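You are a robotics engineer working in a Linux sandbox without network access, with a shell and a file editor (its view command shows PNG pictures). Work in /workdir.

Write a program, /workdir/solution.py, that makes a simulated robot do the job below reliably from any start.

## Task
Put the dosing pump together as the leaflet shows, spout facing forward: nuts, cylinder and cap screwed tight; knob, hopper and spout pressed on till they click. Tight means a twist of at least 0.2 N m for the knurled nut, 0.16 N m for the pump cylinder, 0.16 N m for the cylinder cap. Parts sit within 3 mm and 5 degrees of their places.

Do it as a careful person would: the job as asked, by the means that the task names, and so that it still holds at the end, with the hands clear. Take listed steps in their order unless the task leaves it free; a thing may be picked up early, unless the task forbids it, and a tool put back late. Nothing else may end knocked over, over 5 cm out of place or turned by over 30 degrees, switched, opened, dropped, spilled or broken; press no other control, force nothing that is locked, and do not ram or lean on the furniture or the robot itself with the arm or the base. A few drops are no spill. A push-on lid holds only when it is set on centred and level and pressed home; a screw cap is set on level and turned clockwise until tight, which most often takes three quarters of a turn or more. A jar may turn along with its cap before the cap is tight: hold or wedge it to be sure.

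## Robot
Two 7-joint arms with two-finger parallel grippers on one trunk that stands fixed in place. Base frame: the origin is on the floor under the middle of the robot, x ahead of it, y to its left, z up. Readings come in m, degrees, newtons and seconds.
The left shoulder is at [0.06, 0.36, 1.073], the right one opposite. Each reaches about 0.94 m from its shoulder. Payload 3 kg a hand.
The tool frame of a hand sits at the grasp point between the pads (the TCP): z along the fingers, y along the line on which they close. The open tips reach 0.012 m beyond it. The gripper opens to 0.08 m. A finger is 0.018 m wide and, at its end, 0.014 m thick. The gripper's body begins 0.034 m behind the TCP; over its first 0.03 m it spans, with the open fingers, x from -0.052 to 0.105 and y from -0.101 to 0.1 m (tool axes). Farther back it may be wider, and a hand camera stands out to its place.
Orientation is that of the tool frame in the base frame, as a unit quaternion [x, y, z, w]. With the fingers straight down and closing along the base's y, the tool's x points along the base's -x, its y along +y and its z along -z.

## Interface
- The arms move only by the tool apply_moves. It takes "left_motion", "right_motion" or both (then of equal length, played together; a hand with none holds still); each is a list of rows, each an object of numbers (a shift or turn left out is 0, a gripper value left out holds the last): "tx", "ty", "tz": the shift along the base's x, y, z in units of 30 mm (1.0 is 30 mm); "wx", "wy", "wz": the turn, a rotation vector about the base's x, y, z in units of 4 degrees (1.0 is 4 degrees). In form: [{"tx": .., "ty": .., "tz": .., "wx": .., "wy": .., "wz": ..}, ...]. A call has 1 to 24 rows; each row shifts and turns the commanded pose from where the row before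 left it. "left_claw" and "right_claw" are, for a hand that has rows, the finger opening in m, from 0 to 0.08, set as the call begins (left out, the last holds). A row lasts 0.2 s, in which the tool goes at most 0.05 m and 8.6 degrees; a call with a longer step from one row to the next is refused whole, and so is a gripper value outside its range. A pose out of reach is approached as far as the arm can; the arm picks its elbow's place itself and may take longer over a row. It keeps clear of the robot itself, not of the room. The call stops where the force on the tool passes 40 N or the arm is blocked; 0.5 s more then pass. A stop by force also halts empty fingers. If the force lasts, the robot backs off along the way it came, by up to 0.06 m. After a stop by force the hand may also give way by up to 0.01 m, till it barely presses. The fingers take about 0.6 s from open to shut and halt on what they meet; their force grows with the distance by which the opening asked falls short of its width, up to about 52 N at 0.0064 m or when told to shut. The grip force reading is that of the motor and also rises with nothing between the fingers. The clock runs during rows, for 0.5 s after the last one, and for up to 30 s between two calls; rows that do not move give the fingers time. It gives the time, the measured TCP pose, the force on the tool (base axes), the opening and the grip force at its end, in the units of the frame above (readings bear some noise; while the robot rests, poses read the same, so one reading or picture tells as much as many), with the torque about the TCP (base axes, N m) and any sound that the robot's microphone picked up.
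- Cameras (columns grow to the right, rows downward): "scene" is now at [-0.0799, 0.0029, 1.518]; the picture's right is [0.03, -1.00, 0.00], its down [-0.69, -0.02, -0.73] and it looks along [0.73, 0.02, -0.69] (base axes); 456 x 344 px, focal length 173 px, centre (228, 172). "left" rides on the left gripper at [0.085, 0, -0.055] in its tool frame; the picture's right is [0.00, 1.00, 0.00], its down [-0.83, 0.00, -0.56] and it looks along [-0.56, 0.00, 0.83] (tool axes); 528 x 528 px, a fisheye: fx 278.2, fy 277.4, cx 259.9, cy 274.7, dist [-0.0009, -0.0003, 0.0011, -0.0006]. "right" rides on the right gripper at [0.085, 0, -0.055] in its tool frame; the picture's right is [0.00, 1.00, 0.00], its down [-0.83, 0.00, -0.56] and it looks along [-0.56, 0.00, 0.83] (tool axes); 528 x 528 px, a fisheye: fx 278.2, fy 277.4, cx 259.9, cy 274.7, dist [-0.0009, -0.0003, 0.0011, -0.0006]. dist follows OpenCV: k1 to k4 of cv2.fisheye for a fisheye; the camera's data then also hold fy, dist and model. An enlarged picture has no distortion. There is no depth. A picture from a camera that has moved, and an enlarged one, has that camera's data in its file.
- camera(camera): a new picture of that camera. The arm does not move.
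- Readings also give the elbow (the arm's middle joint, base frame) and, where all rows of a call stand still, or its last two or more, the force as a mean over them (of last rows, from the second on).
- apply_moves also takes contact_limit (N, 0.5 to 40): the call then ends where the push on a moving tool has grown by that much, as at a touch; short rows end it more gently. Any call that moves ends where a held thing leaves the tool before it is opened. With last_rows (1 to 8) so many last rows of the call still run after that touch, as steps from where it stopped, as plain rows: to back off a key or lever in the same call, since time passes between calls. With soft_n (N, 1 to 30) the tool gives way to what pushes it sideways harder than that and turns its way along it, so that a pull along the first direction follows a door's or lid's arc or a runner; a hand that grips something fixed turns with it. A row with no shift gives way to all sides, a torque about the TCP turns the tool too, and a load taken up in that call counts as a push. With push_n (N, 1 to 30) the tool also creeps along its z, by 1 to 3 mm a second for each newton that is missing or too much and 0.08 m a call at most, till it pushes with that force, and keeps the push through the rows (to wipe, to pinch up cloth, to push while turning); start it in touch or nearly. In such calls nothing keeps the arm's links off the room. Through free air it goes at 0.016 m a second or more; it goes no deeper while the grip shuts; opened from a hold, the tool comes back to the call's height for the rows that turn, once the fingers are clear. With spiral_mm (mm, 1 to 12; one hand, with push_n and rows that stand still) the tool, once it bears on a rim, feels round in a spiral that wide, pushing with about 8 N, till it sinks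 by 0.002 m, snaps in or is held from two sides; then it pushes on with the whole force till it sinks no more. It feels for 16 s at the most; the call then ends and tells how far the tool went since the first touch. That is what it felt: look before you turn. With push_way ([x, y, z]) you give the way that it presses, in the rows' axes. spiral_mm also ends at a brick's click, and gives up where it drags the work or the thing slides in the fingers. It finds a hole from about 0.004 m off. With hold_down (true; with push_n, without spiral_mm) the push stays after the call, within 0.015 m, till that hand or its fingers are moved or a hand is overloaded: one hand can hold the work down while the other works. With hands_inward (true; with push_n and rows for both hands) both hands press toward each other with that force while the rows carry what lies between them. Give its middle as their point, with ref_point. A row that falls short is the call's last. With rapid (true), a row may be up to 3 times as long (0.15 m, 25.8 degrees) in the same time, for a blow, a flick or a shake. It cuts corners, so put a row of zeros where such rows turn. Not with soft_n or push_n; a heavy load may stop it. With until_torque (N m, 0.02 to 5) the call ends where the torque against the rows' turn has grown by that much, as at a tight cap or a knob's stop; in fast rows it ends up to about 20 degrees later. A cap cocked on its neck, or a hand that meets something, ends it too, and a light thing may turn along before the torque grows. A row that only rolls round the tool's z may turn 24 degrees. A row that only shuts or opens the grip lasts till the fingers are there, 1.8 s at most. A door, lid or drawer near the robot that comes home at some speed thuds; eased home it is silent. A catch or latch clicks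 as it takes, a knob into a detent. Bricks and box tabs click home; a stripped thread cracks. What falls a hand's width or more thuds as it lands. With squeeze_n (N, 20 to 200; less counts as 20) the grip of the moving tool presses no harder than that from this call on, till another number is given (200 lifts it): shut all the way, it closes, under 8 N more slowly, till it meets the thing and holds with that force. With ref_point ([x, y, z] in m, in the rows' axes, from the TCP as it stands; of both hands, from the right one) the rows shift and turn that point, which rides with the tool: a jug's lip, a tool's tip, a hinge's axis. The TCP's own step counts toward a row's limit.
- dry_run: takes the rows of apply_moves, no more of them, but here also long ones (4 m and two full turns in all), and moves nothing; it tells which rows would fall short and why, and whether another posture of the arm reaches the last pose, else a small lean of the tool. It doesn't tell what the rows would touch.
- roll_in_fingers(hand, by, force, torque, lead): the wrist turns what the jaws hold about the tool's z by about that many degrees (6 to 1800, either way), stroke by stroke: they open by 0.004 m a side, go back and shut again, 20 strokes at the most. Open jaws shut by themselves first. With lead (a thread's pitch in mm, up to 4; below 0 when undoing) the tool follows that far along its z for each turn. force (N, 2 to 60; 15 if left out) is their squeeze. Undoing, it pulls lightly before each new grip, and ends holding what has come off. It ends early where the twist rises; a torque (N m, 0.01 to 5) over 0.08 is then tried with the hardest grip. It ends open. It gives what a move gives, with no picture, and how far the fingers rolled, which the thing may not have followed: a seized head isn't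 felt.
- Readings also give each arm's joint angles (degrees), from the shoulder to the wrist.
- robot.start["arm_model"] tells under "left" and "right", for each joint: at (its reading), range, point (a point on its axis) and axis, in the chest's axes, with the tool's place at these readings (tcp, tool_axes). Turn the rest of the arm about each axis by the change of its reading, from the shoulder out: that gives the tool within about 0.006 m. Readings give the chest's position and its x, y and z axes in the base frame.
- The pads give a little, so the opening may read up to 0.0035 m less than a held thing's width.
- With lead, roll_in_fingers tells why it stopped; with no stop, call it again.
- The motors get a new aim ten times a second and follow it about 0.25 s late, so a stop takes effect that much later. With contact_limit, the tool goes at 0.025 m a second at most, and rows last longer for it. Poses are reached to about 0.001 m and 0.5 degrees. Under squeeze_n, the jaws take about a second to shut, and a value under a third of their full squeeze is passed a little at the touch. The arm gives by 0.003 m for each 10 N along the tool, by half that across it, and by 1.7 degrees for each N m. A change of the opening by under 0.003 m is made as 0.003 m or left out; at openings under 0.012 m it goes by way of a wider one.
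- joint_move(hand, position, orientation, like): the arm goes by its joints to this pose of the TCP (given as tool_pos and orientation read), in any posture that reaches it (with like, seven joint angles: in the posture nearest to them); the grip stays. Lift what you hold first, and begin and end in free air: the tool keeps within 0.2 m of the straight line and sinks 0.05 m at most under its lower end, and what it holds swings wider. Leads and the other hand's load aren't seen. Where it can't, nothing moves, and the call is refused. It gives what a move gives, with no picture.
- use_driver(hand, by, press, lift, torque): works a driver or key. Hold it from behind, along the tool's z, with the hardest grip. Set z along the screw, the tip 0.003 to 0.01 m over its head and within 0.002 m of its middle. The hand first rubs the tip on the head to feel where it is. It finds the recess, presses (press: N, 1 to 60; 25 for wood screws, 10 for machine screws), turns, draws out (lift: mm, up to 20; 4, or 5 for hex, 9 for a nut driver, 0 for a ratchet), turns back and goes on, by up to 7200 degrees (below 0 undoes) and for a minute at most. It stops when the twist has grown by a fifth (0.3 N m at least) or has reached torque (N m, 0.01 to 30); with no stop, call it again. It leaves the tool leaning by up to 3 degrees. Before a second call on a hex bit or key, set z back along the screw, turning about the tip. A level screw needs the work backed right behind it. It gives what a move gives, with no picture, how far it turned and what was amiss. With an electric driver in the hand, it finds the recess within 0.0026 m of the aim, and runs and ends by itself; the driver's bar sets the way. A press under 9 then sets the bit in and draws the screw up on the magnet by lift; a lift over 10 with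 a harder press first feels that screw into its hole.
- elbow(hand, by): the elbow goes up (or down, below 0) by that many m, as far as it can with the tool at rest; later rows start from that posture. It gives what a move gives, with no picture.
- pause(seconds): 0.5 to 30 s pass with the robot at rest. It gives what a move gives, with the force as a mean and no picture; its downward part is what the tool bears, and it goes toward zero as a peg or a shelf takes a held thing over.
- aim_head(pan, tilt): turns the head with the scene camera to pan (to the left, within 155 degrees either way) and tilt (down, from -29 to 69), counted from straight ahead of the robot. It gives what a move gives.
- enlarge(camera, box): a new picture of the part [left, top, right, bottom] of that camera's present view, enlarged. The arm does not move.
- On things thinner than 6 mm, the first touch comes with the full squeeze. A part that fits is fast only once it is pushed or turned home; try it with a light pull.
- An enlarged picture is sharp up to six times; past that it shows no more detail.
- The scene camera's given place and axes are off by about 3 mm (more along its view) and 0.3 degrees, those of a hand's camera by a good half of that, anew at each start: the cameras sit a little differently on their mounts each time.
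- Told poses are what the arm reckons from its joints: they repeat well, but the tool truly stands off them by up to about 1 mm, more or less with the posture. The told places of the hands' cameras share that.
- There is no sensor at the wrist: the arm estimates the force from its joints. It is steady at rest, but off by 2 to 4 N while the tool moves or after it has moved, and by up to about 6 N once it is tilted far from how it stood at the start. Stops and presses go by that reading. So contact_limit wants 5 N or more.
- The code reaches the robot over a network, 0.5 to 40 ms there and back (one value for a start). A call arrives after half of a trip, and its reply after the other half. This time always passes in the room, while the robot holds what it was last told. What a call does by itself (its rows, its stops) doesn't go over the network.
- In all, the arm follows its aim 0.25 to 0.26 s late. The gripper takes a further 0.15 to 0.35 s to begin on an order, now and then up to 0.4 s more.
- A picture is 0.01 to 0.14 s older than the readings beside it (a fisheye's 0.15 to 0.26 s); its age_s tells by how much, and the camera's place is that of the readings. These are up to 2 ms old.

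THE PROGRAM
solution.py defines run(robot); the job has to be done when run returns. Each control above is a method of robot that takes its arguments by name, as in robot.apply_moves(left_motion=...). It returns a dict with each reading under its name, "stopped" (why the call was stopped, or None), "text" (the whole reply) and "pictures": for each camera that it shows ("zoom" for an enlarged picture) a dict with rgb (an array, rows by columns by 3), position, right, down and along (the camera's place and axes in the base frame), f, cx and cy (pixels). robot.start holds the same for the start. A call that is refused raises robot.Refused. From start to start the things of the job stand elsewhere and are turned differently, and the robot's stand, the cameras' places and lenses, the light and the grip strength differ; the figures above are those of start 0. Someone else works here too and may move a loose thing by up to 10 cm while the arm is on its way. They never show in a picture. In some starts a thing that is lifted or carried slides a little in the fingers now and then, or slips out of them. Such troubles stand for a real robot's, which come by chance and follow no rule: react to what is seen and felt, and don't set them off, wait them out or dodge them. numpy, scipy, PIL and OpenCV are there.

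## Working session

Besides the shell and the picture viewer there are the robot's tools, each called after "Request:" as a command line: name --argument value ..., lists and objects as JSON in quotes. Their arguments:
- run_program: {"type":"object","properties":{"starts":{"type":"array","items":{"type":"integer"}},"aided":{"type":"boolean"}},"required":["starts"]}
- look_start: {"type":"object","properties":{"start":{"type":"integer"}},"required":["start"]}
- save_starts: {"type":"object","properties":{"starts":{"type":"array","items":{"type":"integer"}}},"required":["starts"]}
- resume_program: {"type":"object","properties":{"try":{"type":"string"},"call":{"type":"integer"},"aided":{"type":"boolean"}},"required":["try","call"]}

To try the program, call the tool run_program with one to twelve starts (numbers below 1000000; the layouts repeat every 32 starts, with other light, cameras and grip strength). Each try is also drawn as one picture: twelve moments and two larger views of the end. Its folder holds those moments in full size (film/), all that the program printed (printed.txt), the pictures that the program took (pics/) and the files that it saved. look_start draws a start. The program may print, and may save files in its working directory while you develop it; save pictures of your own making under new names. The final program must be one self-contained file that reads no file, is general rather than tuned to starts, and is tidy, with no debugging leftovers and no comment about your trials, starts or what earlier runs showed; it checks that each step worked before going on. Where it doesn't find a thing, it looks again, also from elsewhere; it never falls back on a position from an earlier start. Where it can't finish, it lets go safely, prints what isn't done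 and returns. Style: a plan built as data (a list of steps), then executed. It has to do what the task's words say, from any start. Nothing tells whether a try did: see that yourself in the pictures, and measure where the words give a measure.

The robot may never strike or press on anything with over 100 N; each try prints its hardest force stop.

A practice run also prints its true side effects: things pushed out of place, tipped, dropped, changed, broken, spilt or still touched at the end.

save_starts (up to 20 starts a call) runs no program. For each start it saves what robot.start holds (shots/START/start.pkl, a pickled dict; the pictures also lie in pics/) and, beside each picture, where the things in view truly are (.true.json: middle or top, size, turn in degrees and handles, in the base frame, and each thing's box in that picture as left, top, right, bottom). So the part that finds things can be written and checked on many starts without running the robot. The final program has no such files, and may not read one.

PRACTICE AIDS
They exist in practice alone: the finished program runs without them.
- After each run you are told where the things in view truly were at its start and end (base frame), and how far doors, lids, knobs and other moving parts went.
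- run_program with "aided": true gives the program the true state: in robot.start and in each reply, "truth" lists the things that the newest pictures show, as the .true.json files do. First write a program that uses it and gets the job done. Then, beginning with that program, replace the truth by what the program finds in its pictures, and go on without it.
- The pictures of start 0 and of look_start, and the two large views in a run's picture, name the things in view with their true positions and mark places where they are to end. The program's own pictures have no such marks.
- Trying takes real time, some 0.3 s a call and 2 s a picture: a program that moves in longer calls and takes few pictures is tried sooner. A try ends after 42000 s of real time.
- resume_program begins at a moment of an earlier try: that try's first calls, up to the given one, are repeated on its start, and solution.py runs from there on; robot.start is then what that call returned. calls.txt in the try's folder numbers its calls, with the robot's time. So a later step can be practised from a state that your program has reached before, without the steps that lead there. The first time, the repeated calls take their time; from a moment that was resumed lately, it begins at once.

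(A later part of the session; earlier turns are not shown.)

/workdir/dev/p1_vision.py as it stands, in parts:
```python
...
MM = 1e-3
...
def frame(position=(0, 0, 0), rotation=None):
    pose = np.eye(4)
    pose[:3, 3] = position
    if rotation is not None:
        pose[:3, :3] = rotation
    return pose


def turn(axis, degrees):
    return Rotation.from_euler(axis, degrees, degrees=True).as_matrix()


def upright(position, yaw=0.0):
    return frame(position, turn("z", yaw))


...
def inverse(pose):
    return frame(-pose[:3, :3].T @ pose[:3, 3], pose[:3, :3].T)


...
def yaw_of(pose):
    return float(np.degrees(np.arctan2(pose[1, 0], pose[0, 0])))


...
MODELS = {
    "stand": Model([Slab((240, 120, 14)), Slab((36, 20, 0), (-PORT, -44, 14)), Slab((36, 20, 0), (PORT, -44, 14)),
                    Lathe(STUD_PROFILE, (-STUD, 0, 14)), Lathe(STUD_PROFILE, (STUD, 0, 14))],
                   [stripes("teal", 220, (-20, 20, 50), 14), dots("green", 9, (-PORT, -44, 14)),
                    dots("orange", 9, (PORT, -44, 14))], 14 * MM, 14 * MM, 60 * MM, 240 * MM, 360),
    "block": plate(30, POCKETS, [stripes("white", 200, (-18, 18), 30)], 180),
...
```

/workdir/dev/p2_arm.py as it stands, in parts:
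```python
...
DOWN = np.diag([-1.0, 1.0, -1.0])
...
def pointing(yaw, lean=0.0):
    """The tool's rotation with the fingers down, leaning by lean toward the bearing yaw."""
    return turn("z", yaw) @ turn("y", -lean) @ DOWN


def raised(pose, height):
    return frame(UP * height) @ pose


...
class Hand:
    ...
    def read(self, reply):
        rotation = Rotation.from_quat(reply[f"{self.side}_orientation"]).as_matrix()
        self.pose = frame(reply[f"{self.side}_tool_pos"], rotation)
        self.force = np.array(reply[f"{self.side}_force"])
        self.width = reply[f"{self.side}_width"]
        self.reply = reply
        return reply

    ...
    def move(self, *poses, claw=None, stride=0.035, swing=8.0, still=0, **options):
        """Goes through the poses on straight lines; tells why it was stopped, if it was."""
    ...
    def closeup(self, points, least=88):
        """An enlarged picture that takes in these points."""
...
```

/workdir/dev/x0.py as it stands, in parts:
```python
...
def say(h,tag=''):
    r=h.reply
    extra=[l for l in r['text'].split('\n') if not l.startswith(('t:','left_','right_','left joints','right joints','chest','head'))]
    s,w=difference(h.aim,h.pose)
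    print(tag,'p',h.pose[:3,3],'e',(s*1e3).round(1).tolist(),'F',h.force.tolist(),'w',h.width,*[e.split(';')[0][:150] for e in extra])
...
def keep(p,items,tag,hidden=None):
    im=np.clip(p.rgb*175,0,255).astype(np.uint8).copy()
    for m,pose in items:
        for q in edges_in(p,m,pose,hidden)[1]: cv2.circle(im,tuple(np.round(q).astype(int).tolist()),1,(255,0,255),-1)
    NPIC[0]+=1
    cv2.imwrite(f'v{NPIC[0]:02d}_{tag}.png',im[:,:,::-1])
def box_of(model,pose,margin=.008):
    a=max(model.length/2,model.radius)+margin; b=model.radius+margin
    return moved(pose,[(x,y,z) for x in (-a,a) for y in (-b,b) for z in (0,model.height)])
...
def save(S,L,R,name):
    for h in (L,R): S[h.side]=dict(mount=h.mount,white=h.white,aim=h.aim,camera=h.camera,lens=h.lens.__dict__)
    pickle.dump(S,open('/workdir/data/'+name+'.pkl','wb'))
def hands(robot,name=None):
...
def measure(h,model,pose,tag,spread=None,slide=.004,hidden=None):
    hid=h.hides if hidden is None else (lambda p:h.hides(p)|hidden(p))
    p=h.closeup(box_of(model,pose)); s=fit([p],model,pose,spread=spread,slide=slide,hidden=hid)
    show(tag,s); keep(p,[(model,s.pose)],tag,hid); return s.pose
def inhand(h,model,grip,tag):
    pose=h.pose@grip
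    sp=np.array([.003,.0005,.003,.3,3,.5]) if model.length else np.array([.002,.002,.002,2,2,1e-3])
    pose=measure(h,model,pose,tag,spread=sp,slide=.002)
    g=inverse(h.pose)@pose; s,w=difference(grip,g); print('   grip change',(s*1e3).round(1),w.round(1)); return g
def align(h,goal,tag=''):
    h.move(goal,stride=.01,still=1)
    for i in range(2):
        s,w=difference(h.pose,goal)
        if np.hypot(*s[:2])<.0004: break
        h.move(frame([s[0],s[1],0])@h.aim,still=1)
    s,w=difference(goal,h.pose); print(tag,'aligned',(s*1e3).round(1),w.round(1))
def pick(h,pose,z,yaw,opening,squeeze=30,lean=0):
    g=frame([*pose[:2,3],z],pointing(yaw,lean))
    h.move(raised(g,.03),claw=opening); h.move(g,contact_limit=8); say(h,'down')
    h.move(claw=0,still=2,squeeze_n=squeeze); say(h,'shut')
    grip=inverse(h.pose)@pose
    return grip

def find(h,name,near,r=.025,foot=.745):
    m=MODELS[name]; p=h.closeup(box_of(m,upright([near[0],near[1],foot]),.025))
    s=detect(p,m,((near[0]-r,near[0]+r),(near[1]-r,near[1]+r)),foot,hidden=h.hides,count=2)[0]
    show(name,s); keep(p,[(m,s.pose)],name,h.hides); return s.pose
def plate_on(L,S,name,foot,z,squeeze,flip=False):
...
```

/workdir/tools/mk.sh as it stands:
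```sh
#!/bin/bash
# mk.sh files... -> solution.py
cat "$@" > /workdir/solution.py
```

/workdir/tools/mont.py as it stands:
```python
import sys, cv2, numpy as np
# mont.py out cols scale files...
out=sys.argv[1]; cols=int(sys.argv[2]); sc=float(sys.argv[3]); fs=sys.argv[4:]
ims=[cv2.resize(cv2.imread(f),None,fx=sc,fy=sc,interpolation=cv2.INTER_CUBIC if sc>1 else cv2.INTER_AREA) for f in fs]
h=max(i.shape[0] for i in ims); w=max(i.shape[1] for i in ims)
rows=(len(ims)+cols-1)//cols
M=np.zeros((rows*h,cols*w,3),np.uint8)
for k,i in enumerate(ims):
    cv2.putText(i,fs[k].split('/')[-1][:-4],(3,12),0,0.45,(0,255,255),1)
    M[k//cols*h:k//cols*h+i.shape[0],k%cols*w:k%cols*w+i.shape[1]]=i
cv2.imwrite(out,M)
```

Request:
resume_program --try "016_start0" --call 113

```text
start 0: the program ran to its end; ended at 253 s after 54 calls; force stops 0; side effects: pump gasket is still touched; picture: runs/018_start0/film.png
truly, at the start (base frame, m): pump stand middle [0.694, 0.069, 0.78], turned 60.0 degrees; valve block middle [0.712, 0.459, 0.76], turned 16.0 degrees; pump gasket middle [0.734, 0.382, 0.758], turned 16.0 degrees; valve cover middle [0.757, 0.304, 0.755], turned 16.0 degrees; valve seat middle [0.71, -0.204, 0.757], turned -82.0 degrees; valve ball middle [0.645, -0.212, 0.753], turned -82.0 degrees; valve seat middle [0.72, -0.279, 0.757], turned -82.0 degrees; valve ball middle [0.655, -0.288, 0.753], turned -82.0 degrees; pump piston middle [0.851, -0.261, 0.795], turned -82.0 degrees; knurled nut middle [0.665, -0.363, 0.754], turned -82.0 degrees; knurled nut middle [0.73, -0.354, 0.754], turned -82.0 degrees; pump cylinder middle [0.841, -0.186, 0.783], turned -82.0 degrees; cylinder cap middle [0.775, -0.195, 0.753], turned -82.0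 degrees; piston knob middle [0.785, -0.27, 0.756], turned -82.0 degrees; pump hopper middle [0.861, -0.337, 0.791], turned -82.0 degrees; pump spout middle [0.793, -0.361, 0.767], turned 8.0 degrees
truly, at the end (base frame, m): pump stand middle [0.617, 0.059, 0.78], turned 93.0 degrees; valve block middle [0.617, 0.059, 0.769], turned -87.0 degrees; pump gasket middle [0.618, 0.056, 0.823], turned -87.0 degrees; valve cover middle [0.757, 0.304, 0.755], turned 16.0 degrees; valve seat middle [0.62, 0.005, 0.778], turned -79.0 degrees; valve ball middle [0.62, 0.005, 0.78], turned -83.0 degrees; valve seat middle [0.615, 0.114, 0.778], turned -76.0 degrees; valve ball middle [0.615, 0.114, 0.78], turned -82.0 degrees; pump piston middle [0.851, -0.261, 0.795], turned -83.0 degrees; knurled nut middle [0.665, -0.363, 0.754], turned -82.0 degrees; knurled nut middle [0.73, -0.354, 0.754], turned -82.0 degrees; pump cylinder middle [0.841, -0.186, 0.783], turned -83.0 degrees; cylinder cap middle [0.775, -0.194, 0.753], turned -82.0 degrees; piston knob middle [0.785, -0.27, 0.756], turned -82.0 degrees; pump hopper middle [0.861, -0.337, 0.791], turned -83.0 degrees; pump spout middle [0.792, -0.36, 0.767], turned 8.0 degrees
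blk at [0.6179 0.0594 0.7546] yaw -87.23 tilt 0.14 sup 0.75 col 1.00
g at [0.7346 0.3812 0.7578] yaw 16.17 tilt 0.00 sup 0.89 col 1.00
down p [0.7353 0.3832 0.7651] e [0.7, 2.0, 0.1] F [-0.3, -2.0, 0.2] w 0.07
shut p [0.7352 0.3832 0.7651] e [0.6, 2.0, 0.1] F [-0.4, -1.9, 0.2] w 0.0474
held at [0.6208 0.0621 0.8241] yaw -87.35 tilt 0.39 sup 0.78 col 0.98
   grip change [0.  2.  0.6] [ 0.  -0.   0.1]
0 0 [2.  2.6 0.8] [-0.46  0.2  -0.61] z 0.8193 [ 0.1 -0.4  0.1] True
0.7 0 [ 0.5 -0.3 -0.3] [0.28 0.13 0.36] z 0.8090 [ 0.6 -1.1  0.2] False
1.4 0 [ 1.2  0.1 -0.4] [0.28 0.13 0.2 ] z 0.8191 [-0.5 -1.4 -0.8] True
2.1 0 [ 1.9  0.8 -0.3] [-0.28 -0.29 -0.28] z 0.8190 [-1.2 -1.4 -0.5] True
-0.7 0 [-0.3 -0.3  0.1] [ 0.29 -0.35  0.2 ] z 0.8093 [-1.4 -1.1  1.2] False
-1.4 0 [-1.3 -0.4 -0.1] [ 0.2  -0.27  0.36] z 0.8094 [-0.2 -0.7  0.2] False
-2.1 0 [-1.3 -0.8 -0.4] [ 0.2  -0.27  0.36] z 0.8090 [-0.3 -0.8  0.3] False
0 0.7 [0.1 0.1 0.3] [ 0.28 -0.19  0.36] z 0.8098 [-1.3 -1.3  1.1] False
0 1.4 [-0.1  0.7  0.7] [ 0.2  -0.27  0.36] z 0.8097 [ 1.3 -1.2  0.7] False
0 2.1 [0.4 1.1 0.5] [ 0.2  -0.27  0.36] z 0.8099 [ 0.6 -4.7  1. ] False
0 -0.7 [-0.  -0.9  0.3] [ 0.28 -0.19  0.36] z 0.8100 [-1.   0.2  2. ] False
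0 -1.4 [ 0.2 -1.7  0.2] [ 0.28 -0.19  0.36] z 0.8207 [-1.2 -0.3  0.1] True
0 -2.1 [ 0.4 -3.  -0.1] [ 0.12 -0.03  0.2 ] z 0.8213 [ 0.2 -1.5  0.7] True
held at [0.6182 0.0566 0.8214] yaw -87.13 tilt 0.04 sup 0.82 col 0.98
   grip change [0.1 0.  2.1] [ 0.  -0.1  0.1]
```

```bash
cd /workdir && grep pause runs/018_start0/calls.txt; cat > dev/x7.py <<'E'
def run(robot):
    S,L,R=hands(robot,'s4'); m=MODELS['gasket']; grip,goal=S['grip'],S['goal']
    for dx,dy,w in [(2.2,0,0),(0,-2.5,0),(-2,2,0),(1.5,0,.7)]:
        g=frame([dx*MM,dy*MM,0])@goal@upright([0,0,0],w)
        align(L,g@inverse(grip))
        L.move(raised(L.aim,-.015),contact_limit=6,stride=.003); t0=L.reply['t']
        print(dx,dy,'z %.4f'%(L.pose@grip)[2,3],bool(L.reply['stopped']))
        r=L.read(robot.apply_moves(left_motion=[{}]*3,push_n=8,spiral_mm=4)); L.aim=L.pose.copy()
        print(r['t']-t0,(L.pose@grip)[:3,3],r['text'].split('\n')[-1],r['stopped'])
        L.move(raised(L.aim,.826-(L.pose@grip)[2,3]),stride=.005,still=2)
        grip=inhand(L,m,grip,'held')
    align(L,goal@inverse(grip))
    L.move(raised(L.aim,-.036),contact_limit=10,stride=.003); say(L); print((L.pose@grip)[:3,3])
    L.move(claw=.07,still=3); L.move(raised(L.aim,.10),still=2)
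    S['stand']=upright(goal[:3,3],yaw_of(goal)+180)
    measure(L,MODELS['gasket'],upright([*goal[:2,3],.784],yaw_of(goal)),'placed',spread=np.array([.003,.003,.003,1,1,2]))
    grip,goal=plate_on(L,S,'cover',.787,.766,40,flip=True)
    L.move(claw=.07,still=3); L.move(raised(L.aim,.10),still=2)
    S['cover']=measure(L,MODELS['cover'],goal,'placed',spread=np.array([.003,.003,.003,1,1,2]))
    L.move(frame([.6,.4,1.0],pointing(0)))
    save(S,L,R,'s5')
E
tools/mk.sh dev/p1_vision.py dev/p2_arm.py dev/x0.py dev/x7.py
```

```text
29 56.1 s pause
114 185.0 s pause
127 206.9 s pause
```

Request:
resume_program --try "018_start0" --call 127

```text
start 0: the program ran to its end; ended at 283 s after 50 calls; force stops 0; side effects: none; picture: runs/019_start0/film.png
truly, at the start (base frame, m): pump stand middle [0.694, 0.069, 0.78], turned 60.0 degrees; valve block middle [0.712, 0.459, 0.76], turned 16.0 degrees; pump gasket middle [0.734, 0.382, 0.758], turned 16.0 degrees; valve cover middle [0.757, 0.304, 0.755], turned 16.0 degrees; valve seat middle [0.71, -0.204, 0.757], turned -82.0 degrees; valve ball middle [0.645, -0.212, 0.753], turned -82.0 degrees; valve seat middle [0.72, -0.279, 0.757], turned -82.0 degrees; valve ball middle [0.655, -0.288, 0.753], turned -82.0 degrees; pump piston middle [0.851, -0.261, 0.795], turned -82.0 degrees; knurled nut middle [0.665, -0.363, 0.754], turned -82.0 degrees; knurled nut middle [0.73, -0.354, 0.754], turned -82.0 degrees; pump cylinder middle [0.841, -0.186, 0.783], turned -82.0 degrees; cylinder cap middle [0.775, -0.195, 0.753], turned -82.0 degrees; piston knob middle [0.785, -0.27, 0.756], turned -82.0 degrees; pump hopper middle [0.861, -0.337, 0.791], turned -82.0 degrees; pump spout middle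 [0.793, -0.361, 0.767], turned 8.0 degrees
truly, at the end (base frame, m): pump stand middle [0.617, 0.059, 0.78], turned 93.0 degrees; valve block middle [0.617, 0.059, 0.769], turned -87.0 degrees; pump gasket middle [0.617, 0.059, 0.785], turned -87.0 degrees; valve cover middle [0.617, 0.06, 0.797], turned 93.0 degrees; valve seat middle [0.62, 0.004, 0.778], turned -80.0 degrees; valve ball middle [0.619, 0.004, 0.78], turned -83.0 degrees; valve seat middle [0.615, 0.114, 0.778], turned -77.0 degrees; valve ball middle [0.615, 0.114, 0.78], turned -82.0 degrees; pump piston middle [0.851, -0.261, 0.795], turned -83.0 degrees; knurled nut middle [0.665, -0.363, 0.754], turned -82.0 degrees; knurled nut middle [0.73, -0.354, 0.754], turned -82.0 degrees; pump cylinder middle [0.841, -0.186, 0.783], turned -83.0 degrees; cylinder cap middle [0.775, -0.194, 0.753], turned -82.0 degrees; piston knob middle [0.785, -0.27, 0.756], turned -82.0 degrees; pump hopper middle [0.861, -0.337, 0.791], turned -83.0 degrees; pump spout middle [0.792, -0.36, 0.767], turned 8.0 degrees
nd bears again, or is held from two sides; the commanded pose is now the measured one stopped in row 3 (left hand): it sank and bears again, or is held from two sides; the commanded pose is now the measured one
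held at [0.6184 0.0603 0.8223] yaw -87.75 tilt 3.74 sup 0.82 col 0.98
   grip change [ 0.1 -0.1  3.5] [0.2 3.3 0.2]
 aligned [-0.3  0.2  0.1] [ 0.1 -0.2 -0.1]
0 -2.5 z 0.8195 True
6.5 [0.6175 0.0589 0.7897] stopped in row 3 (left hand): it sank and bears again, or is held from two sides; the commanded pose is now the measured one stopped in row 3 (left hand): it sank and bears again, or is held from two sides; the commanded pose is now the measured one
held at [0.6178 0.0586 0.8257] yaw -87.35 tilt 0.36 sup 0.84 col 0.97
   grip change [-0.2  0.  -0.6] [ 0.1 -0.5 -0.1]
 aligned [ 0.8  0.5 -1.2] [-0.1  0.1 -0.1]
-2 2 z 0.8195 True
4.300000000000011 [0.6174 0.0587 0.7893] stopped in row 3 (left hand): it sank and bears again, or is held from two sides; the commanded pose is now the measured one stopped in row 3 (left hand): it sank and bears again, or is held from two sides; the commanded pose is now the measured one
held at [0.6176 0.0587 0.8265] yaw -87.07 tilt 0.27 sup 0.85 col 0.97
   grip change [-0.1  0.  -0.3] [-0.  -0.  -0.1]
 aligned [-0.2  0.3  0.3] [ 0.1 -0.2 -0.1]
1.5 0 z 0.8193 True
2.3000000000000114 [0.6198 0.0595 0.8136] stopped in row 3 (left hand): it sank and bears again, or is held from two sides; the commanded pose is now the measured one stopped in row 3 (left hand): it sank and bears again, or is held from two sides; the commanded pose is now the measured one
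held at [0.6198 0.0596 0.8257] yaw -86.12 tilt 3.73 sup 0.77 col 0.98
   grip change [0.2 0.  0.4] [ 0.1 -3.7 -0.1]
 aligned [-0.4  1.  -0.1] [ 0.2 -0.2 -0.1]
 p [0.617  0.0585 0.7982] e [0.2, -0.2, -0.8] F [-1.2, -1.4, 1.0] w 0.0471
[0.6173 0.0598 0.7872]
placed at [0.6176 0.0598 0.7846] yaw -87.49 tilt 0.43 sup 0.69 col 1.00
cover at [0.7579 0.304  0.7452] yaw 16.23 tilt 0.00 sup 0.73 col 0.95
down p [0.7585 0.3046 0.7658] e [0.6, 0.6, -0.2] F [1.0, -0.3, -0.6] w 0.0701
shut p [0.7584 0.3046 0.7658] e [0.5, 0.6, -0.2] F [1.7, -0.7, -0.6] w 0.0479
held at [0.619  0.0586 0.8401] yaw 92.85 tilt 0.18 sup 0.78 col 0.54
   grip change [-1.  -0.1  0.1] [-0.  -0.  -0.1]
 aligned [-0.6 -0.  -0.7] [-0.2  0.   0.1]
down p [0.6169 0.0612 0.8075] e [1.4, 0.4, 4.8] F [-4.3, 0.9, 8.3] w 0.0479
[0.6173 0.0595 0.7868]
placed at [0.6173 0.0599 0.787 ] yaw 92.84 tilt 0.11 sup 0.76 col 0.94
```

View /workdir/runs/018_start0/v02_stud.png

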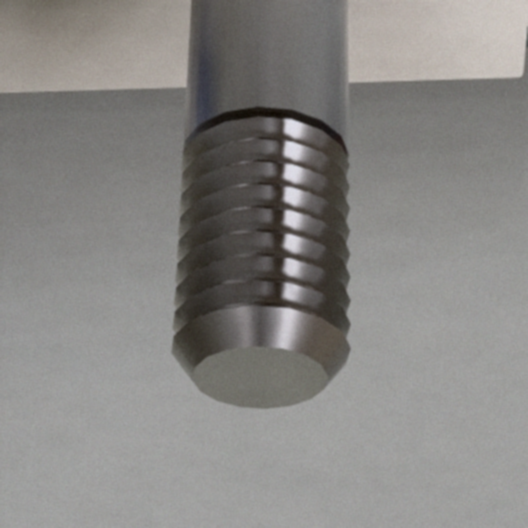

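```bash
cd /workdir && tail -1 runs/019_start0/calls.txt; cat >> dev/x0.py <<'E'
def roll(h,**k):
    t0=h.reply['t']; r=h.read(h.robot.roll_in_fingers(hand=h.side,**k)); h.aim=h.pose.copy()
    print('roll',k,'dt %.1f'%(r['t']-t0),h.pose[:3,3],'yaw %.0f'%yaw_of(h.pose@frame(rotation=DOWN)),'w',h.width,h.force,[l for l in r['text'].split('\n') if not l.startswith(('t:','left_','right_','left joints','right joints','chest','head'))],[k for k in r if not k.startswith(('left_','right_'))])
E
cat > dev/x8.py <<'E'
def run(robot):
    S,L,R=hands(robot,'s5'); m=MODELS['nut']; c=S['cover']
    for near,u in (((.665,-.363),-.093),((.73,-.354),.093)):
        R.move(raised(R.aim,.05),frame([*near,.86],pointing(0)),still=2,claw=.05)
        p=find(R,'nut',near)
        grip=pick(R,p,.763,0,.05)
        goal=upright((c@frame([u,0,.032]))[:3,3])
        R.move(raised(R.aim,.12),raised(goal,.03)@inverse(grip),still=2)
        grip2=inhand(R,m,grip,'held')
        c=measure(R,MODELS['cover'],c,'cov')
        goal=upright((c@frame([u,0,.032]))[:3,3])
        align(R,raised(goal,.003)@inverse(grip))
        R.move(raised(R.aim,-.018),contact_limit=6,stride=.003); say(R,'enter'); print((R.pose@grip)[:3,3])
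        keep(R.closeup(box_of(m,R.pose@grip)),[],'on')
        for i in range(3):
            roll(R,by=1800 if u>0 else 720,force=15,torque=.3,lead=1.25)
            print([ (t['centre'],t['yaw'],{k:v for k,v in t.items() if k not in ('centre','yaw','size','box','name')}) for t in robot.camera(camera='right')['truth'] if 'nut' in t['name']])
        R.move(raised(R.aim,.05),still=2)
        keep(R.closeup(box_of(m,goal)),[],'done')
    save(S,L,R,'s6')
E
tools/mk.sh dev/p1_vision.py dev/p2_arm.py dev/x0.py dev/x8.py
```

```text
177 283.1 s apply_moves
```

Request:
resume_program --try "019_start0" --call 177 --aided true

```text
start 0: the program ran to its end; ended at 383 s after 41 calls; force stops 0; side effects: none; picture: runs/020_start0/film.png
truly, at the start (base frame, m): pump stand middle [0.694, 0.069, 0.78], turned 60.0 degrees; valve block middle [0.712, 0.459, 0.76], turned 16.0 degrees; pump gasket middle [0.734, 0.382, 0.758], turned 16.0 degrees; valve cover middle [0.757, 0.304, 0.755], turned 16.0 degrees; valve seat middle [0.71, -0.204, 0.757], turned -82.0 degrees; valve ball middle [0.645, -0.212, 0.753], turned -82.0 degrees; valve seat middle [0.72, -0.279, 0.757], turned -82.0 degrees; valve ball middle [0.655, -0.288, 0.753], turned -82.0 degrees; pump piston middle [0.851, -0.261, 0.795], turned -82.0 degrees; knurled nut middle [0.665, -0.363, 0.754], turned -82.0 degrees; knurled nut middle [0.73, -0.354, 0.754], turned -82.0 degrees; pump cylinder middle [0.841, -0.186, 0.783], turned -82.0 degrees; cylinder cap middle [0.775, -0.195, 0.753], turned -82.0 degrees; piston knob middle [0.785, -0.27, 0.756], turned -82.0 degrees; pump hopper middle [0.861, -0.337, 0.791], turned -82.0 degrees; pump spout middle [0.793, -0.361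, 0.767], turned 8.0 degrees
truly, at the end (base frame, m): pump stand middle [0.617, 0.059, 0.78], turned 93.0 degrees; valve block middle [0.617, 0.059, 0.769], turned -87.0 degrees; pump gasket middle [0.617, 0.06, 0.785], turned -87.0 degrees; valve cover middle [0.617, 0.06, 0.797], turned 93.0 degrees; valve seat middle [0.62, 0.004, 0.778], turned -80.0 degrees; valve ball middle [0.619, 0.004, 0.78], turned -83.0 degrees; valve seat middle [0.615, 0.114, 0.778], turned -77.0 degrees; valve ball middle [0.615, 0.114, 0.78], turned -82.0 degrees; knurled nut middle [0.627, -0.014, 0.82], turned 167.0 degrees; knurled nut middle [0.789, 0.22, 0.753], turned -104.0 degrees; pump cylinder middle [0.841, -0.186, 0.783], turned -83.0 degrees; cylinder cap middle [0.775, -0.194, 0.753], turned -82.0 degrees; piston knob middle [0.785, -0.27, 0.756], turned -82.0 degrees; first dosing pump tray middle [0.734, 0.382, 0.748], turned -74.0 degrees; gift box middle [0.59, 0.79, 0.885], turned 0.0 degrees
are shut, and hold nothing'] ['stopped', 'text', 't', 'chest position', 'chest axes', 'head pan, tilt', 'fingers rolled', 'strokes', 'truth', 'pictures']
[([0.627, -0.014, 0.82], 167.0, {'tilt': 90, 'foot_top_z': [0.801, 0.839]})]
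roll {'by': 720, 'force': 15, 'torque': 0.3, 'lead': 1.25} dt 2.1 [ 0.6227 -0.0325  0.8405] yaw 80 w 0.0 [-0.7  0.7  0. ] ['fingers rolled: 0.0', 'strokes: 0', 'stopped: the jaws are shut, and hold nothing'] ['stopped', 'text', 't', 'chest position', 'chest axes', 'head pan, tilt', 'fingers rolled', 'strokes', 'truth', 'pictures']
[([0.627, -0.014, 0.82], 167.0, {'tilt': 90, 'foot_top_z': [0.801, 0.839]})]
nut at [ 0.7312 -0.3523  0.745 ] yaw -0.00 tilt 0.00 sup 0.78 col 0.95
down p [ 0.7308 -0.3521  0.7623] e [-0.4, 0.2, -0.7] F [-0.4, 0.7, 1.5] w 0.0498
shut p [ 0.7317 -0.3519  0.7623] e [0.5, 0.4, -0.7] F [1.8, 1.3, 0.2] w 0.0269
held at [0.612  0.1546 0.8494] yaw 0.00 tilt 0.31 sup 0.82 col 0.98
   grip change [ 0.4  1.7 -0.5] [ 0.2 -0.2 -0. ]
cov at [0.6172 0.0615 0.7875] yaw 93.05 tilt 0.10 sup 0.54 col 0.88
 aligned [-0.4  0.1 -0.4] [-0.  -0.   0.1]
enter p [0.6139 0.1539 0.8353] e [0.0, 0.0, 0.0] F [0.0, 0.7, 1.3] w 0.0268 stopped in row 4 (right hand): the force on the tool changed by as much as was asked
[0.6134 0.1535 0.818 ]
roll {'by': 1800, 'force': 15, 'torque': 0.3, 'lead': 1.25} dt 32.9 [0.6139 0.1523 0.8329] yaw 110 w 0.0 [-0.2  1.6 -0.4] ['fingers rolled: 250.0', 'strokes: 2', 'stopped: the grip shut on nothing'] ['stopped', 'text', 't', 'chest position', 'chest axes', 'head pan, tilt', 'fingers rolled', 'strokes', 'truth', 'pictures']
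[([0.789, 0.22, 0.753], -104.0, {'tilt': 90, 'foot_top_z': [0.736, 0.77]})]
roll {'by': 1800, 'force': 15, 'torque': 0.3, 'lead': 1.25} dt 2.0 [0.6139 0.1523 0.8328] yaw 110 w 0.0 [-0.2  1.7 -0.4] ['fingers rolled: 0.0', 'strokes: 0', 'stopped: the jaws are shut, and hold nothing'] ['stopped', 'text', 't', 'chest position', 'chest axes', 'head pan, tilt', 'fingers rolled', 'strokes', 'truth', 'pictures']
[([0.789, 0.22, 0.753], -104.0, {'tilt': 90, 'foot_top_z': [0.736, 0.77]})]
roll {'by': 1800, 'force': 15, 'torque': 0.3, 'lead': 1.25} dt 2.1 [0.6139 0.1523 0.8329] yaw 110 w 0.0 [ 0.   1.6 -0.3] ['fingers rolled: 0.0', 'strokes: 0', 'stopped: the jaws are shut, and hold nothing'] ['stopped', 'text', 't', 'chest position', 'chest axes', 'head pan, tilt', 'fingers rolled', 'strokes', 'truth', 'pictures']
[([0.789, 0.22, 0.753], -104.0, {'tilt': 90, 'foot_top_z': [0.736, 0.77]})]
```

```bash
cd /workdir && head -12 runs/020_start0/printed.txt | cut -c1-230; python3 tools/mont.py /tmp/m.png 5 0.45 runs/020_start0/v*.png
```

```text
nut at [ 0.6656 -0.3614  0.745 ] yaw -0.00 tilt 0.00 sup 0.83 col 0.92
down p [ 0.6656 -0.3602  0.7661] e [-0.0, 1.2, 3.1] F [-1.9, 1.2, 0.2] w 0.0504
shut p [ 0.6656 -0.3602  0.766 ] e [-0.0, 1.2, 3.0] F [-1.9, 1.4, 0.2] w 0.0267
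held at [ 0.6209 -0.03    0.8522] yaw 0.34 tilt 0.61 sup 0.83 col 0.99
   grip change [ 0.2  2.  -0.2] [ 0.4  0.5 -0. ]
cov at [0.6172 0.0607 0.7871] yaw 93.06 tilt 0.10 sup 0.72 col 1.00
 aligned [0.6 0.3 3.1] [-0.   0.   0.2]
enter p [ 0.6229 -0.0305  0.8399] e [0.0, 0.0, 0.0] F [0.6, 1.0, -0.4] w 0.026 stopped in row 5 (right hand): the force on the tool changed by as much as was asked
[ 0.6229 -0.0317  0.8189]
roll {'by': 720, 'force': 15, 'torque': 0.3, 'lead': 1.25} dt 22.4 [ 0.6227 -0.0325  0.8405] yaw 80 w 0.0 [-0.8  0.6 -0.2] ['fingers rolled: 100.0', 'strokes: 2', 'stopped: the grip shut on nothing'] ['stopped', 'text', 't', 'ches
[([0.627, -0.014, 0.82], 167.0, {'tilt': 90, 'foot_top_z': [0.801, 0.839]})]
roll {'by': 720, 'force': 15, 'torque': 0.3, 'lead': 1.25} dt 2.0 [ 0.6227 -0.0325  0.8405] yaw 80 w 0.0 [-0.6  0.9  0.2] ['fingers rolled: 0.0', 'strokes: 0', 'stopped: the jaws are shut, and hold nothing'] ['stopped', 'text', 't
```

View /tmp/m.png

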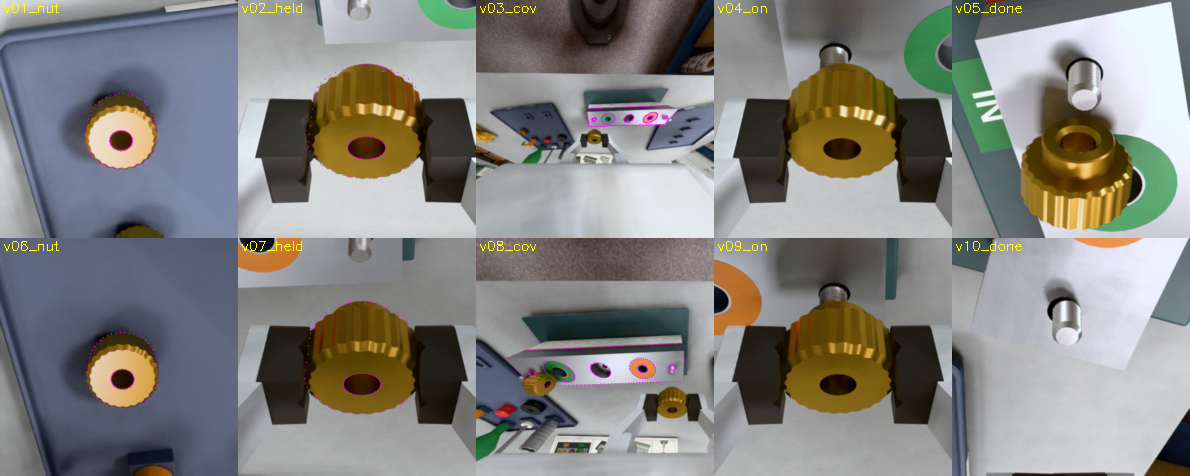

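```bash
cd /workdir && cat > dev/x8.py <<'E'
def nuts(robot): return [(t['centre'],t['yaw'],t['tilt']) for t in robot.camera(camera='right')['truth'] if 'nut' in t['name']]
def run(robot):
    S,L,R=hands(robot,'s5'); m=MODELS['nut']; c=S['cover']
    for near,u in (((.665,-.363),-.093),((.73,-.354),.093)):
        R.move(raised(R.aim,.05),frame([*near,.86],pointing(0)),still=2,claw=.05)
        p=find(R,'nut',near)
        grip=pick(R,p,.763,0,.05)
        goal=upright((c@frame([u,0,.032]))[:3,3])
        R.move(raised(R.aim,.12),raised(goal,.02)@inverse(grip),still=2)
        grip=inhand(R,m,grip,'held')
        c=measure(R,MODELS['cover'],c,'cov')
        goal=upright((c@frame([u,0,.032]))[:3,3])
        align(R,raised(goal,.003)@inverse(grip))
        R.move(raised(R.aim,-.018),contact_limit=8,stride=.003); say(R,'enter'); print((R.pose@grip)[:3,3])
        keep(R.closeup(box_of(m,R.pose@grip)),[],'on'); print(nuts(robot))
        if u<0:
            for i in range(4):
                R.move(frame(R.aim[:3,3],turn('z',-25)@R.aim[:3,:3]),push_n=5); R.aim=R.pose.copy(); say(R,'turn'); print(nuts(robot))
        else:
            r=R.read(robot.apply_moves(right_motion=[{}]*3,push_n=8,spiral_mm=3)); R.aim=R.pose.copy(); say(R,'spiral'); print(nuts(robot))
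        roll(R,by=1800,force=15,torque=.3,lead=1.25); print(nuts(robot))
        R.move(raised(R.aim,.05),still=2)
        keep(R.closeup(box_of(m,goal)),[],'done')
    save(S,L,R,'s6')
E
sed -i "s/,\[k for k in r if not k.startswith(('left_','right_'))\])/)/" dev/x0.py; tools/mk.sh dev/p1_vision.py dev/p2_arm.py dev/x0.py dev/x8.py
```

```text
(no output)
```

Request:
resume_program --try "019_start0" --call 177 --aided true

```text
start 0: the program ran to its end; ended at 460 s after 47 calls; force stops 0; side effects: none; picture: runs/021_start0/film.png
truly, at the start (base frame, m): pump stand middle [0.694, 0.069, 0.78], turned 60.0 degrees; valve block middle [0.712, 0.459, 0.76], turned 16.0 degrees; pump gasket middle [0.734, 0.382, 0.758], turned 16.0 degrees; valve cover middle [0.757, 0.304, 0.755], turned 16.0 degrees; valve seat middle [0.71, -0.204, 0.757], turned -82.0 degrees; valve ball middle [0.645, -0.212, 0.753], turned -82.0 degrees; valve seat middle [0.72, -0.279, 0.757], turned -82.0 degrees; valve ball middle [0.655, -0.288, 0.753], turned -82.0 degrees; pump piston middle [0.851, -0.261, 0.795], turned -82.0 degrees; knurled nut middle [0.665, -0.363, 0.754], turned -82.0 degrees; knurled nut middle [0.73, -0.354, 0.754], turned -82.0 degrees; pump cylinder middle [0.841, -0.186, 0.783], turned -82.0 degrees; cylinder cap middle [0.775, -0.195, 0.753], turned -82.0 degrees; piston knob middle [0.785, -0.27, 0.756], turned -82.0 degrees; pump hopper middle [0.861, -0.337, 0.791], turned -82.0 degrees; pump spout middle [0.793, -0.361, 0.767], turned 8.0 degrees
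truly, at the end (base frame, m): pump stand middle [0.617, 0.059, 0.78], turned 93.0 degrees; valve block middle [0.617, 0.059, 0.769], turned -87.0 degrees; pump gasket middle [0.617, 0.059, 0.785], turned -87.0 degrees; valve cover middle [0.617, 0.06, 0.797], turned 93.0 degrees; valve ball middle [0.615, 0.114, 0.78], turned -82.0 degrees; pump piston middle [0.851, -0.261, 0.795], turned -83.0 degrees; knurled nut middle [0.621, -0.034, 0.82], turned 8.0 degrees; knurled nut middle [0.612, 0.152, 0.82], turned 34.0 degrees; pump cylinder middle [0.841, -0.186, 0.783], turned -83.0 degrees; cylinder cap middle [0.775, -0.194, 0.753], turned -82.0 degrees; piston knob middle [0.785, -0.27, 0.756], turned -82.0 degrees; pump hopper middle [0.861, -0.337, 0.791], turned -83.0 degrees; pump spout middle [0.792, -0.36, 0.767], turned 8.0 degrees; first dosing pump tray middle [0.734, 0.382, 0.748], turned -74.0 degrees; gift box middle [0.59, 0.79, 0.885], turned 0.0 degrees
.99
   grip change [-0.1  2.5 -0.4] [-0.1  0.5 -0. ]
cov at [0.6175 0.061  0.7872] yaw 93.04 tilt 0.10 sup 0.70 col 1.00
 aligned [-0.2  0.4  3.6] [0.1 0.2 0.2]
enter p [ 0.6218 -0.0333  0.8356] e [0.0, 0.0, 0.0] F [-0.6, 1.3, -0.1] w 0.0265 stopped in row 7 (right hand): the force on the tool changed by as much as was asked
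[ 0.6224 -0.0322  0.815 ]
[([0.621, -0.034, 0.824], -79.0, 0), ([0.73, -0.354, 0.754], -82.0, 0)]
turn p [ 0.6222 -0.0334  0.8353] e [0.0, 0.0, 0.0] F [-1.1, -1.3, 5.6] w 0.026
[([0.621, -0.034, 0.824], -96.0, 0), ([0.73, -0.354, 0.754], -82.0, 0)]
turn p [ 0.622  -0.0336  0.8352] e [0.0, 0.0, 0.0] F [-0.4, -0.2, 4.5] w 0.0259
[([0.621, -0.034, 0.824], -122.0, 0), ([0.73, -0.354, 0.754], -82.0, 0)]
turn p [ 0.6219 -0.0337  0.8351] e [0.0, 0.0, 0.0] F [-1.7, 0.5, 3.2] w 0.0259
[([0.621, -0.034, 0.823], -147.0, 0), ([0.73, -0.354, 0.754], -82.0, 0)]
turn p [ 0.6215 -0.0336  0.835 ] e [0.0, 0.0, 0.0] F [-0.9, 0.2, 3.0] w 0.0259
[([0.621, -0.034, 0.823], -172.0, 0), ([0.73, -0.354, 0.754], -82.0, 0)]
roll {'by': 1800, 'force': 15, 'torque': 0.3, 'lead': 1.25} dt 62.4 [ 0.6211 -0.0341  0.8322] yaw -100 w 0.041 [0.3 1.4 1.2] ['fingers rolled: 900.0', 'strokes: 6']
[([0.621, -0.034, 0.82], 8.0, 0), ([0.73, -0.354, 0.754], -82.0, 0)]
nut at [ 0.7311 -0.3523  0.745 ] yaw -0.00 tilt 0.00 sup 0.79 col 0.97
down p [ 0.7323 -0.3526  0.763 ] e [1.2, -0.3, 0.0] F [0.1, 0.1, -0.7] w 0.05
shut p [ 0.7313 -0.3524  0.7622] e [0.2, -0.1, -0.8] F [0.3, 0.4, 0.0] w 0.0268
held at [0.6123 0.1546 0.8389] yaw 0.01 tilt 1.43 sup 0.80 col 0.99
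   grip change [ 0.4  1.  -0.4] [0.  1.4 0. ]
cov at [0.6173 0.0616 0.7878] yaw 93.06 tilt 0.10 sup 0.62 col 0.97
 aligned [-0.5  0.2 -0.8] [0.3 0.2 0. ]
enter p [0.613  0.1525 0.8313] e [0.0, 0.0, 0.0] F [-0.3, 1.5, 0.8] w 0.0266 stopped in row 5 (right hand): the force on the tool changed by as much as was asked
[0.6128 0.1537 0.8145]
[([0.621, -0.034, 0.82], 8.0, 0), ([0.612, 0.152, 0.824], -79.0, 0)]
spiral p [0.6128 0.1525 0.831 ] e [0.0, 0.0, 0.0] F [1.5, 0.2, 1.6] w 0.0261 the right tool went since the first touch: [-0.0002, -0.0001, -0.0003] stopped in row 3 (right hand): it sank and bears again, or is held from two sides
[([0.621, -0.034, 0.82], 8.0, 0), ([0.612, 0.152, 0.824], -77.0, 0)]
roll {'by': 1800, 'force': 15, 'torque': 0.3, 'lead': 1.25} dt 64.8 [0.6129 0.1524 0.8277] yaw -74 w 0.0411 [0.3 0.9 0.1] ['fingers rolled: 970.0', 'strokes: 6']
[([0.621, -0.034, 0.82], 8.0, 0), ([0.612, 0.152, 0.82], 34.0, 0)]
```

```bash
cd /workdir && tail -1 runs/021_start0/calls.txt; cat >> dev/x0.py <<'E'
def tru(robot,n,cam='right'): return [(t['centre'],t['yaw'],t['tilt']) for t in robot.camera(camera=cam)['truth'] if n in t['name']]
E
cat > dev/x9.py <<'E'
def run(robot):
    S,L,R=hands(robot,'s6'); c=S['cover']
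    for p in ([0.6129,0.1524,0.8277],[0.6211,-0.0341,0.8322-.003]):
        R.move(frame([*R.aim[:2,3],.88],pointing(0)),frame([p[0],p[1],.88],pointing(0)),claw=.04); align(R,frame(p,pointing(0)))
        for i in range(4):
            roll(R,by=1800,force=15,torque=.3,lead=1.25); print(tru(robot,'nut'))
            if R.reply['stopped']: break
    m=MODELS['cylinder']; near=(.841,-.186)
    R.move(raised(R.aim,.08),frame([near[0]-.03,near[1],.93],pointing(0)),still=2,claw=.055)
    p=find(R,'cylinder',near)
    grip=pick(R,p,.815,0,.055)
    goal=upright((c@frame([0,0,.020]))[:3,3])
    R.move(raised(R.aim,.11),raised(goal,.025)@inverse(grip),still=2)
    grip=inhand(R,m,grip,'held')
    c=measure(R,MODELS['cover'],c,'cov')
    goal=upright((c@frame([0,0,.020]))[:3,3])
    align(R,raised(goal,.003)@inverse(grip))
    R.move(raised(R.aim,-.018),contact_limit=8,stride=.003); say(R,'enter'); print((R.pose@grip)[:3,3],tru(robot,'cylinder'))
    keep(R.closeup(box_of(m,R.pose@grip)),[],'on')
    for i in range(4):
        roll(R,by=1800,force=15,torque=.25,lead=1.5); print(tru(robot,'cylinder'))
        if R.reply['stopped']: break
    R.move(raised(R.aim,.05),still=2)
    save(S,L,R,'s7')
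E
tools/mk.sh dev/p1_vision.py dev/p2_arm.py dev/x0.py dev/x9.py
```

```text
224 459.6 s enlarge
```

Request:
resume_program --try "021_start0" --call 224 --aided true

```text
start 0: the program ran to its end; ended at 774 s after 31 calls; force stops 0; side effects: none; picture: runs/022_start0/film.png
truly, at the start (base frame, m): pump stand middle [0.694, 0.069, 0.78], turned 60.0 degrees; valve block middle [0.712, 0.459, 0.76], turned 16.0 degrees; pump gasket middle [0.734, 0.382, 0.758], turned 16.0 degrees; valve cover middle [0.757, 0.304, 0.755], turned 16.0 degrees; valve seat middle [0.71, -0.204, 0.757], turned -82.0 degrees; valve ball middle [0.645, -0.212, 0.753], turned -82.0 degrees; valve seat middle [0.72, -0.279, 0.757], turned -82.0 degrees; valve ball middle [0.655, -0.288, 0.753], turned -82.0 degrees; pump piston middle [0.851, -0.261, 0.795], turned -82.0 degrees; knurled nut middle [0.665, -0.363, 0.754], turned -82.0 degrees; knurled nut middle [0.73, -0.354, 0.754], turned -82.0 degrees; pump cylinder middle [0.841, -0.186, 0.783], turned -82.0 degrees; cylinder cap middle [0.775, -0.195, 0.753], turned -82.0 degrees; piston knob middle [0.785, -0.27, 0.756], turned -82.0 degrees; pump hopper middle [0.861, -0.337, 0.791], turned -82.0 degrees; pump spout middle [0.793, -0.361, 0.767], turned 8.0 degrees
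truly, at the end (base frame, m): pump stand middle [0.616, 0.059, 0.78], turned 93.0 degrees; valve block middle [0.617, 0.059, 0.769], turned -87.0 degrees; pump gasket middle [0.617, 0.059, 0.785], turned -87.0 degrees; valve cover middle [0.617, 0.06, 0.797], turned 93.0 degrees; valve seat middle [0.62, 0.004, 0.778], turned -80.0 degrees; valve ball middle [0.619, 0.004, 0.78], turned -83.0 degrees; valve ball middle [0.615, 0.114, 0.78], turned -82.0 degrees; pump piston middle [0.851, -0.261, 0.795], turned -83.0 degrees; knurled nut middle [0.621, -0.034, 0.816], turned -97.0 degrees; knurled nut middle [0.612, 0.152, 0.816], turned -86.0 degrees; pump cylinder middle [0.617, 0.06, 0.835], turned -78.0 degrees; cylinder cap middle [0.775, -0.194, 0.753], turned -82.0 degrees; piston knob middle [0.785, -0.27, 0.756], turned -82.0 degrees; pump hopper middle [0.861, -0.336, 0.791], turned -83.0 degrees; pump spout middle [0.792, -0.36, 0.767], turned 8.0 degrees; first dosing pump tray middle [0.734, 0.382, 0.748], turned -74.0 degrees
 aligned [-0.1  0.1  1.3] [-0.8 -0.2  3. ]
roll {'by': 1800, 'force': 15, 'torque': 0.3, 'lead': 1.25} dt 64.8 [0.612  0.1525 0.8259] yaw -68 w 0.0411 [-0.3  0.7 -0.5] ['fingers rolled: 970.0', 'strokes: 6']
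[([0.621, -0.034, 0.82], 8.0, 0), ([0.612, 0.152, 0.817], 148.0, 0)]
roll {'by': 1800, 'force': 15, 'torque': 0.3, 'lead': 1.25} dt 49.0 [0.6116 0.1521 0.8255] yaw 53 w 0.0407 [-1.   0.7 -2. ] ['fingers rolled: 356.0', 'strokes: 6', 'stopped: the twist at the wrist rose to the torque asked for']
[([0.621, -0.034, 0.82], 8.0, 0), ([0.612, 0.152, 0.816], -86.0, 0)]
 aligned [-0.6  0.4  0.2] [ 0.2 -0.2  0.1]
roll {'by': 1800, 'force': 15, 'torque': 0.3, 'lead': 1.25} dt 64.8 [ 0.6212 -0.0335  0.8268] yaw -100 w 0.0421 [-0.3  2.6 -0.9] ['fingers rolled: 1000.0', 'strokes: 7']
[([0.621, -0.034, 0.817], 80.0, 0), ([0.612, 0.152, 0.816], -86.0, 0)]
roll {'by': 1800, 'force': 15, 'torque': 0.3, 'lead': 1.25} dt 37.5 [ 0.6211 -0.034   0.8272] yaw -96 w 0.041 [-0.2  1.4 -1.8] ['fingers rolled: 191.0', 'strokes: 5', 'stopped: the twist at the wrist rose to the torque asked for']
[([0.621, -0.034, 0.816], -97.0, 0), ([0.612, 0.152, 0.816], -86.0, 0)]
cylinder at [ 0.8407 -0.1837  0.7448] yaw -0.00 tilt 0.00 sup 0.48 col 0.99
down p [ 0.841  -0.1831  0.8164] e [0.3, 0.6, 1.4] F [-0.2, -0.5, 1.5] w 0.055
shut p [ 0.841  -0.1839  0.8166] e [0.3, -0.2, 1.6] F [-0.6, -1.3, 0.3] w 0.0334
held at [0.6182 0.06   0.8341] yaw 0.00 tilt 1.08 sup 0.57 col 0.96
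   grip change [-1.4  1.  -1.1] [ 0.4 -1.1  0. ]
cov at [0.6169 0.0616 0.7873] yaw 93.12 tilt 0.11 sup 0.54 col 0.88
 aligned [-0.2  0.2  0.8] [ 0.1 -0.1  0.1]
enter p [0.6169 0.0601 0.8727] e [0.0, 0.0, 0.0] F [1.1, 3.1, -3.0] w 0.033 stopped in row 6 (right hand): the force on the tool changed by as much as was asked
[0.617  0.0614 0.8019] [([0.617, 0.06, 0.839], -78.0, 0), ([0.775, -0.194, 0.753], -82.0, 0)]
roll {'by': 1800, 'force': 15, 'torque': 0.25, 'lead': 1.5} dt 64.5 [0.6173 0.0601 0.8703] yaw 28 w 0.0505 [-0.4  1.9 -1.6] ['fingers rolled: 738.0', 'strokes: 7', 'stopped: the twist at the wrist rose to the torque asked for']
[([0.617, 0.06, 0.835], -78.0, 0), ([0.775, -0.194, 0.753], -82.0, 0)]
```

```bash
cd /workdir; cat runs/022_start0/printed.txt | cut -c1-330 | head -14
```

```text
 aligned [-0.1  0.1  1.3] [-0.8 -0.2  3. ]
roll {'by': 1800, 'force': 15, 'torque': 0.3, 'lead': 1.25} dt 64.8 [0.612  0.1525 0.8259] yaw -68 w 0.0411 [-0.3  0.7 -0.5] ['fingers rolled: 970.0', 'strokes: 6']
[([0.621, -0.034, 0.82], 8.0, 0), ([0.612, 0.152, 0.817], 148.0, 0)]
roll {'by': 1800, 'force': 15, 'torque': 0.3, 'lead': 1.25} dt 49.0 [0.6116 0.1521 0.8255] yaw 53 w 0.0407 [-1.   0.7 -2. ] ['fingers rolled: 356.0', 'strokes: 6', 'stopped: the twist at the wrist rose to the torque asked for']
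[([0.621, -0.034, 0.82], 8.0, 0), ([0.612, 0.152, 0.816], -86.0, 0)]
 aligned [-0.6  0.4  0.2] [ 0.2 -0.2  0.1]
roll {'by': 1800, 'force': 15, 'torque': 0.3, 'lead': 1.25} dt 64.8 [ 0.6212 -0.0335  0.8268] yaw -100 w 0.0421 [-0.3  2.6 -0.9] ['fingers rolled: 1000.0', 'strokes: 7']
[([0.621, -0.034, 0.817], 80.0, 0), ([0.612, 0.152, 0.816], -86.0, 0)]
roll {'by': 1800, 'force': 15, 'torque': 0.3, 'lead': 1.25} dt 37.5 [ 0.6211 -0.034   0.8272] yaw -96 w 0.041 [-0.2  1.4 -1.8] ['fingers rolled: 191.0', 'strokes: 5', 'stopped: the twist at the wrist rose to the torque asked for']
[([0.621, -0.034, 0.816], -97.0, 0), ([0.612, 0.152, 0.816], -86.0, 0)]
cylinder at [ 0.8407 -0.1837  0.7448] yaw -0.00 tilt 0.00 sup 0.48 col 0.99
down p [ 0.841  -0.1831  0.8164] e [0.3, 0.6, 1.4] F [-0.2, -0.5, 1.5] w 0.055
shut p [ 0.841  -0.1839  0.8166] e [0.3, -0.2, 1.6] F [-0.6, -1.3, 0.3] w 0.0334
held at [0.6182 0.06   0.8341] yaw 0.00 tilt 1.08 sup 0.57 col 0.96
```

```bash
cd /workdir && for d in runs/008_start1 runs/008_start30 runs/009* runs/01* runs/02*; do echo $d $(stat -c '%y' $d/solution.py | cut -c12-19) $(stat -c '%y' $d/printed.txt | cut -c12-19) $(stat -c '%y' $d/film.png | cut -c12-19) $(tail -1 $d/calls.txt); done; ls -l --time-style=full-iso runs/022_start0/*.png runs/021_start0/*.png | awk '{print $7,$9}' | cut -c1-8,19-
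```

```text
runs/008_start1 18:13:41 18:13:41 00:00:00 4 4.4 s enlarge
runs/008_start30 18:14:24 18:14:24 00:00:00 4 3.2 s enlarge
runs/009_start0 18:26:38 18:28:09 00:00:00 19 28.5 s enlarge
runs/010_start0 18:31:04 18:33:47 00:00:00 28 52.9 s camera
runs/011_start0 18:35:23 18:37:51 00:00:00 28 55.0 s camera
runs/012_start0 18:39:46 18:40:22 00:00:00 6 12.8 s apply_moves
runs/013_start0 18:42:00 18:46:48 00:00:00 64 108.7 s camera
runs/014_start0 18:52:30 18:55:16 00:00:00 57 94.6 s apply_moves
runs/015_start0 18:57:42 19:04:14 00:00:00 134 209.8 s apply_moves
runs/016_start0 19:06:29 19:12:50 00:00:00 113 184.6 s apply_moves
runs/017_start0 19:14:08 19:22:01 00:00:00 146 234.6 s apply_moves
runs/018_start0 19:28:14 19:32:38 00:00:00 167 253.2 s enlarge
runs/019_start0 19:34:25 19:40:54 00:00:00 177 283.1 s apply_moves
runs/020_start0 19:42:33 19:54:59 00:00:00 218 383.1 s enlarge
runs/021_start0 19:57:33 20:14:01 00:00:00 224 459.6 s enlarge
runs/022_start0 20:17:47 21:00:23 00:00:00 255 774.3 s apply_moves
00:00:00 runs/021_start0/film.png
19:57:50 runs/021_start0/v01_nut.png
19:58:24 runs/021_start0/v02_held.png
19:58:25 runs/021_start0/v03_cov.png
19:58:44 runs/021_start0/v04_on.png
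20:04:46 runs/021_start0/v05_done.png
20:04:56 runs/021_start0/v06_nut.png
20:05:33 runs/021_start0/v07_held.png
20:05:35 runs/021_start0/v08_cov.png
20:06:03 runs/021_start0/v09_on.png
20:14:06 runs/021_start0/v10_done.png
00:00:00 runs/022_start0/film.png
20:54:19 runs/022_start0/v01_cylinder.png
20:54:41 runs/022_start0/v02_held.png
20:54:42 runs/022_start0/v03_cov.png
20:55:01 runs/022_start0/v04_on.png
```

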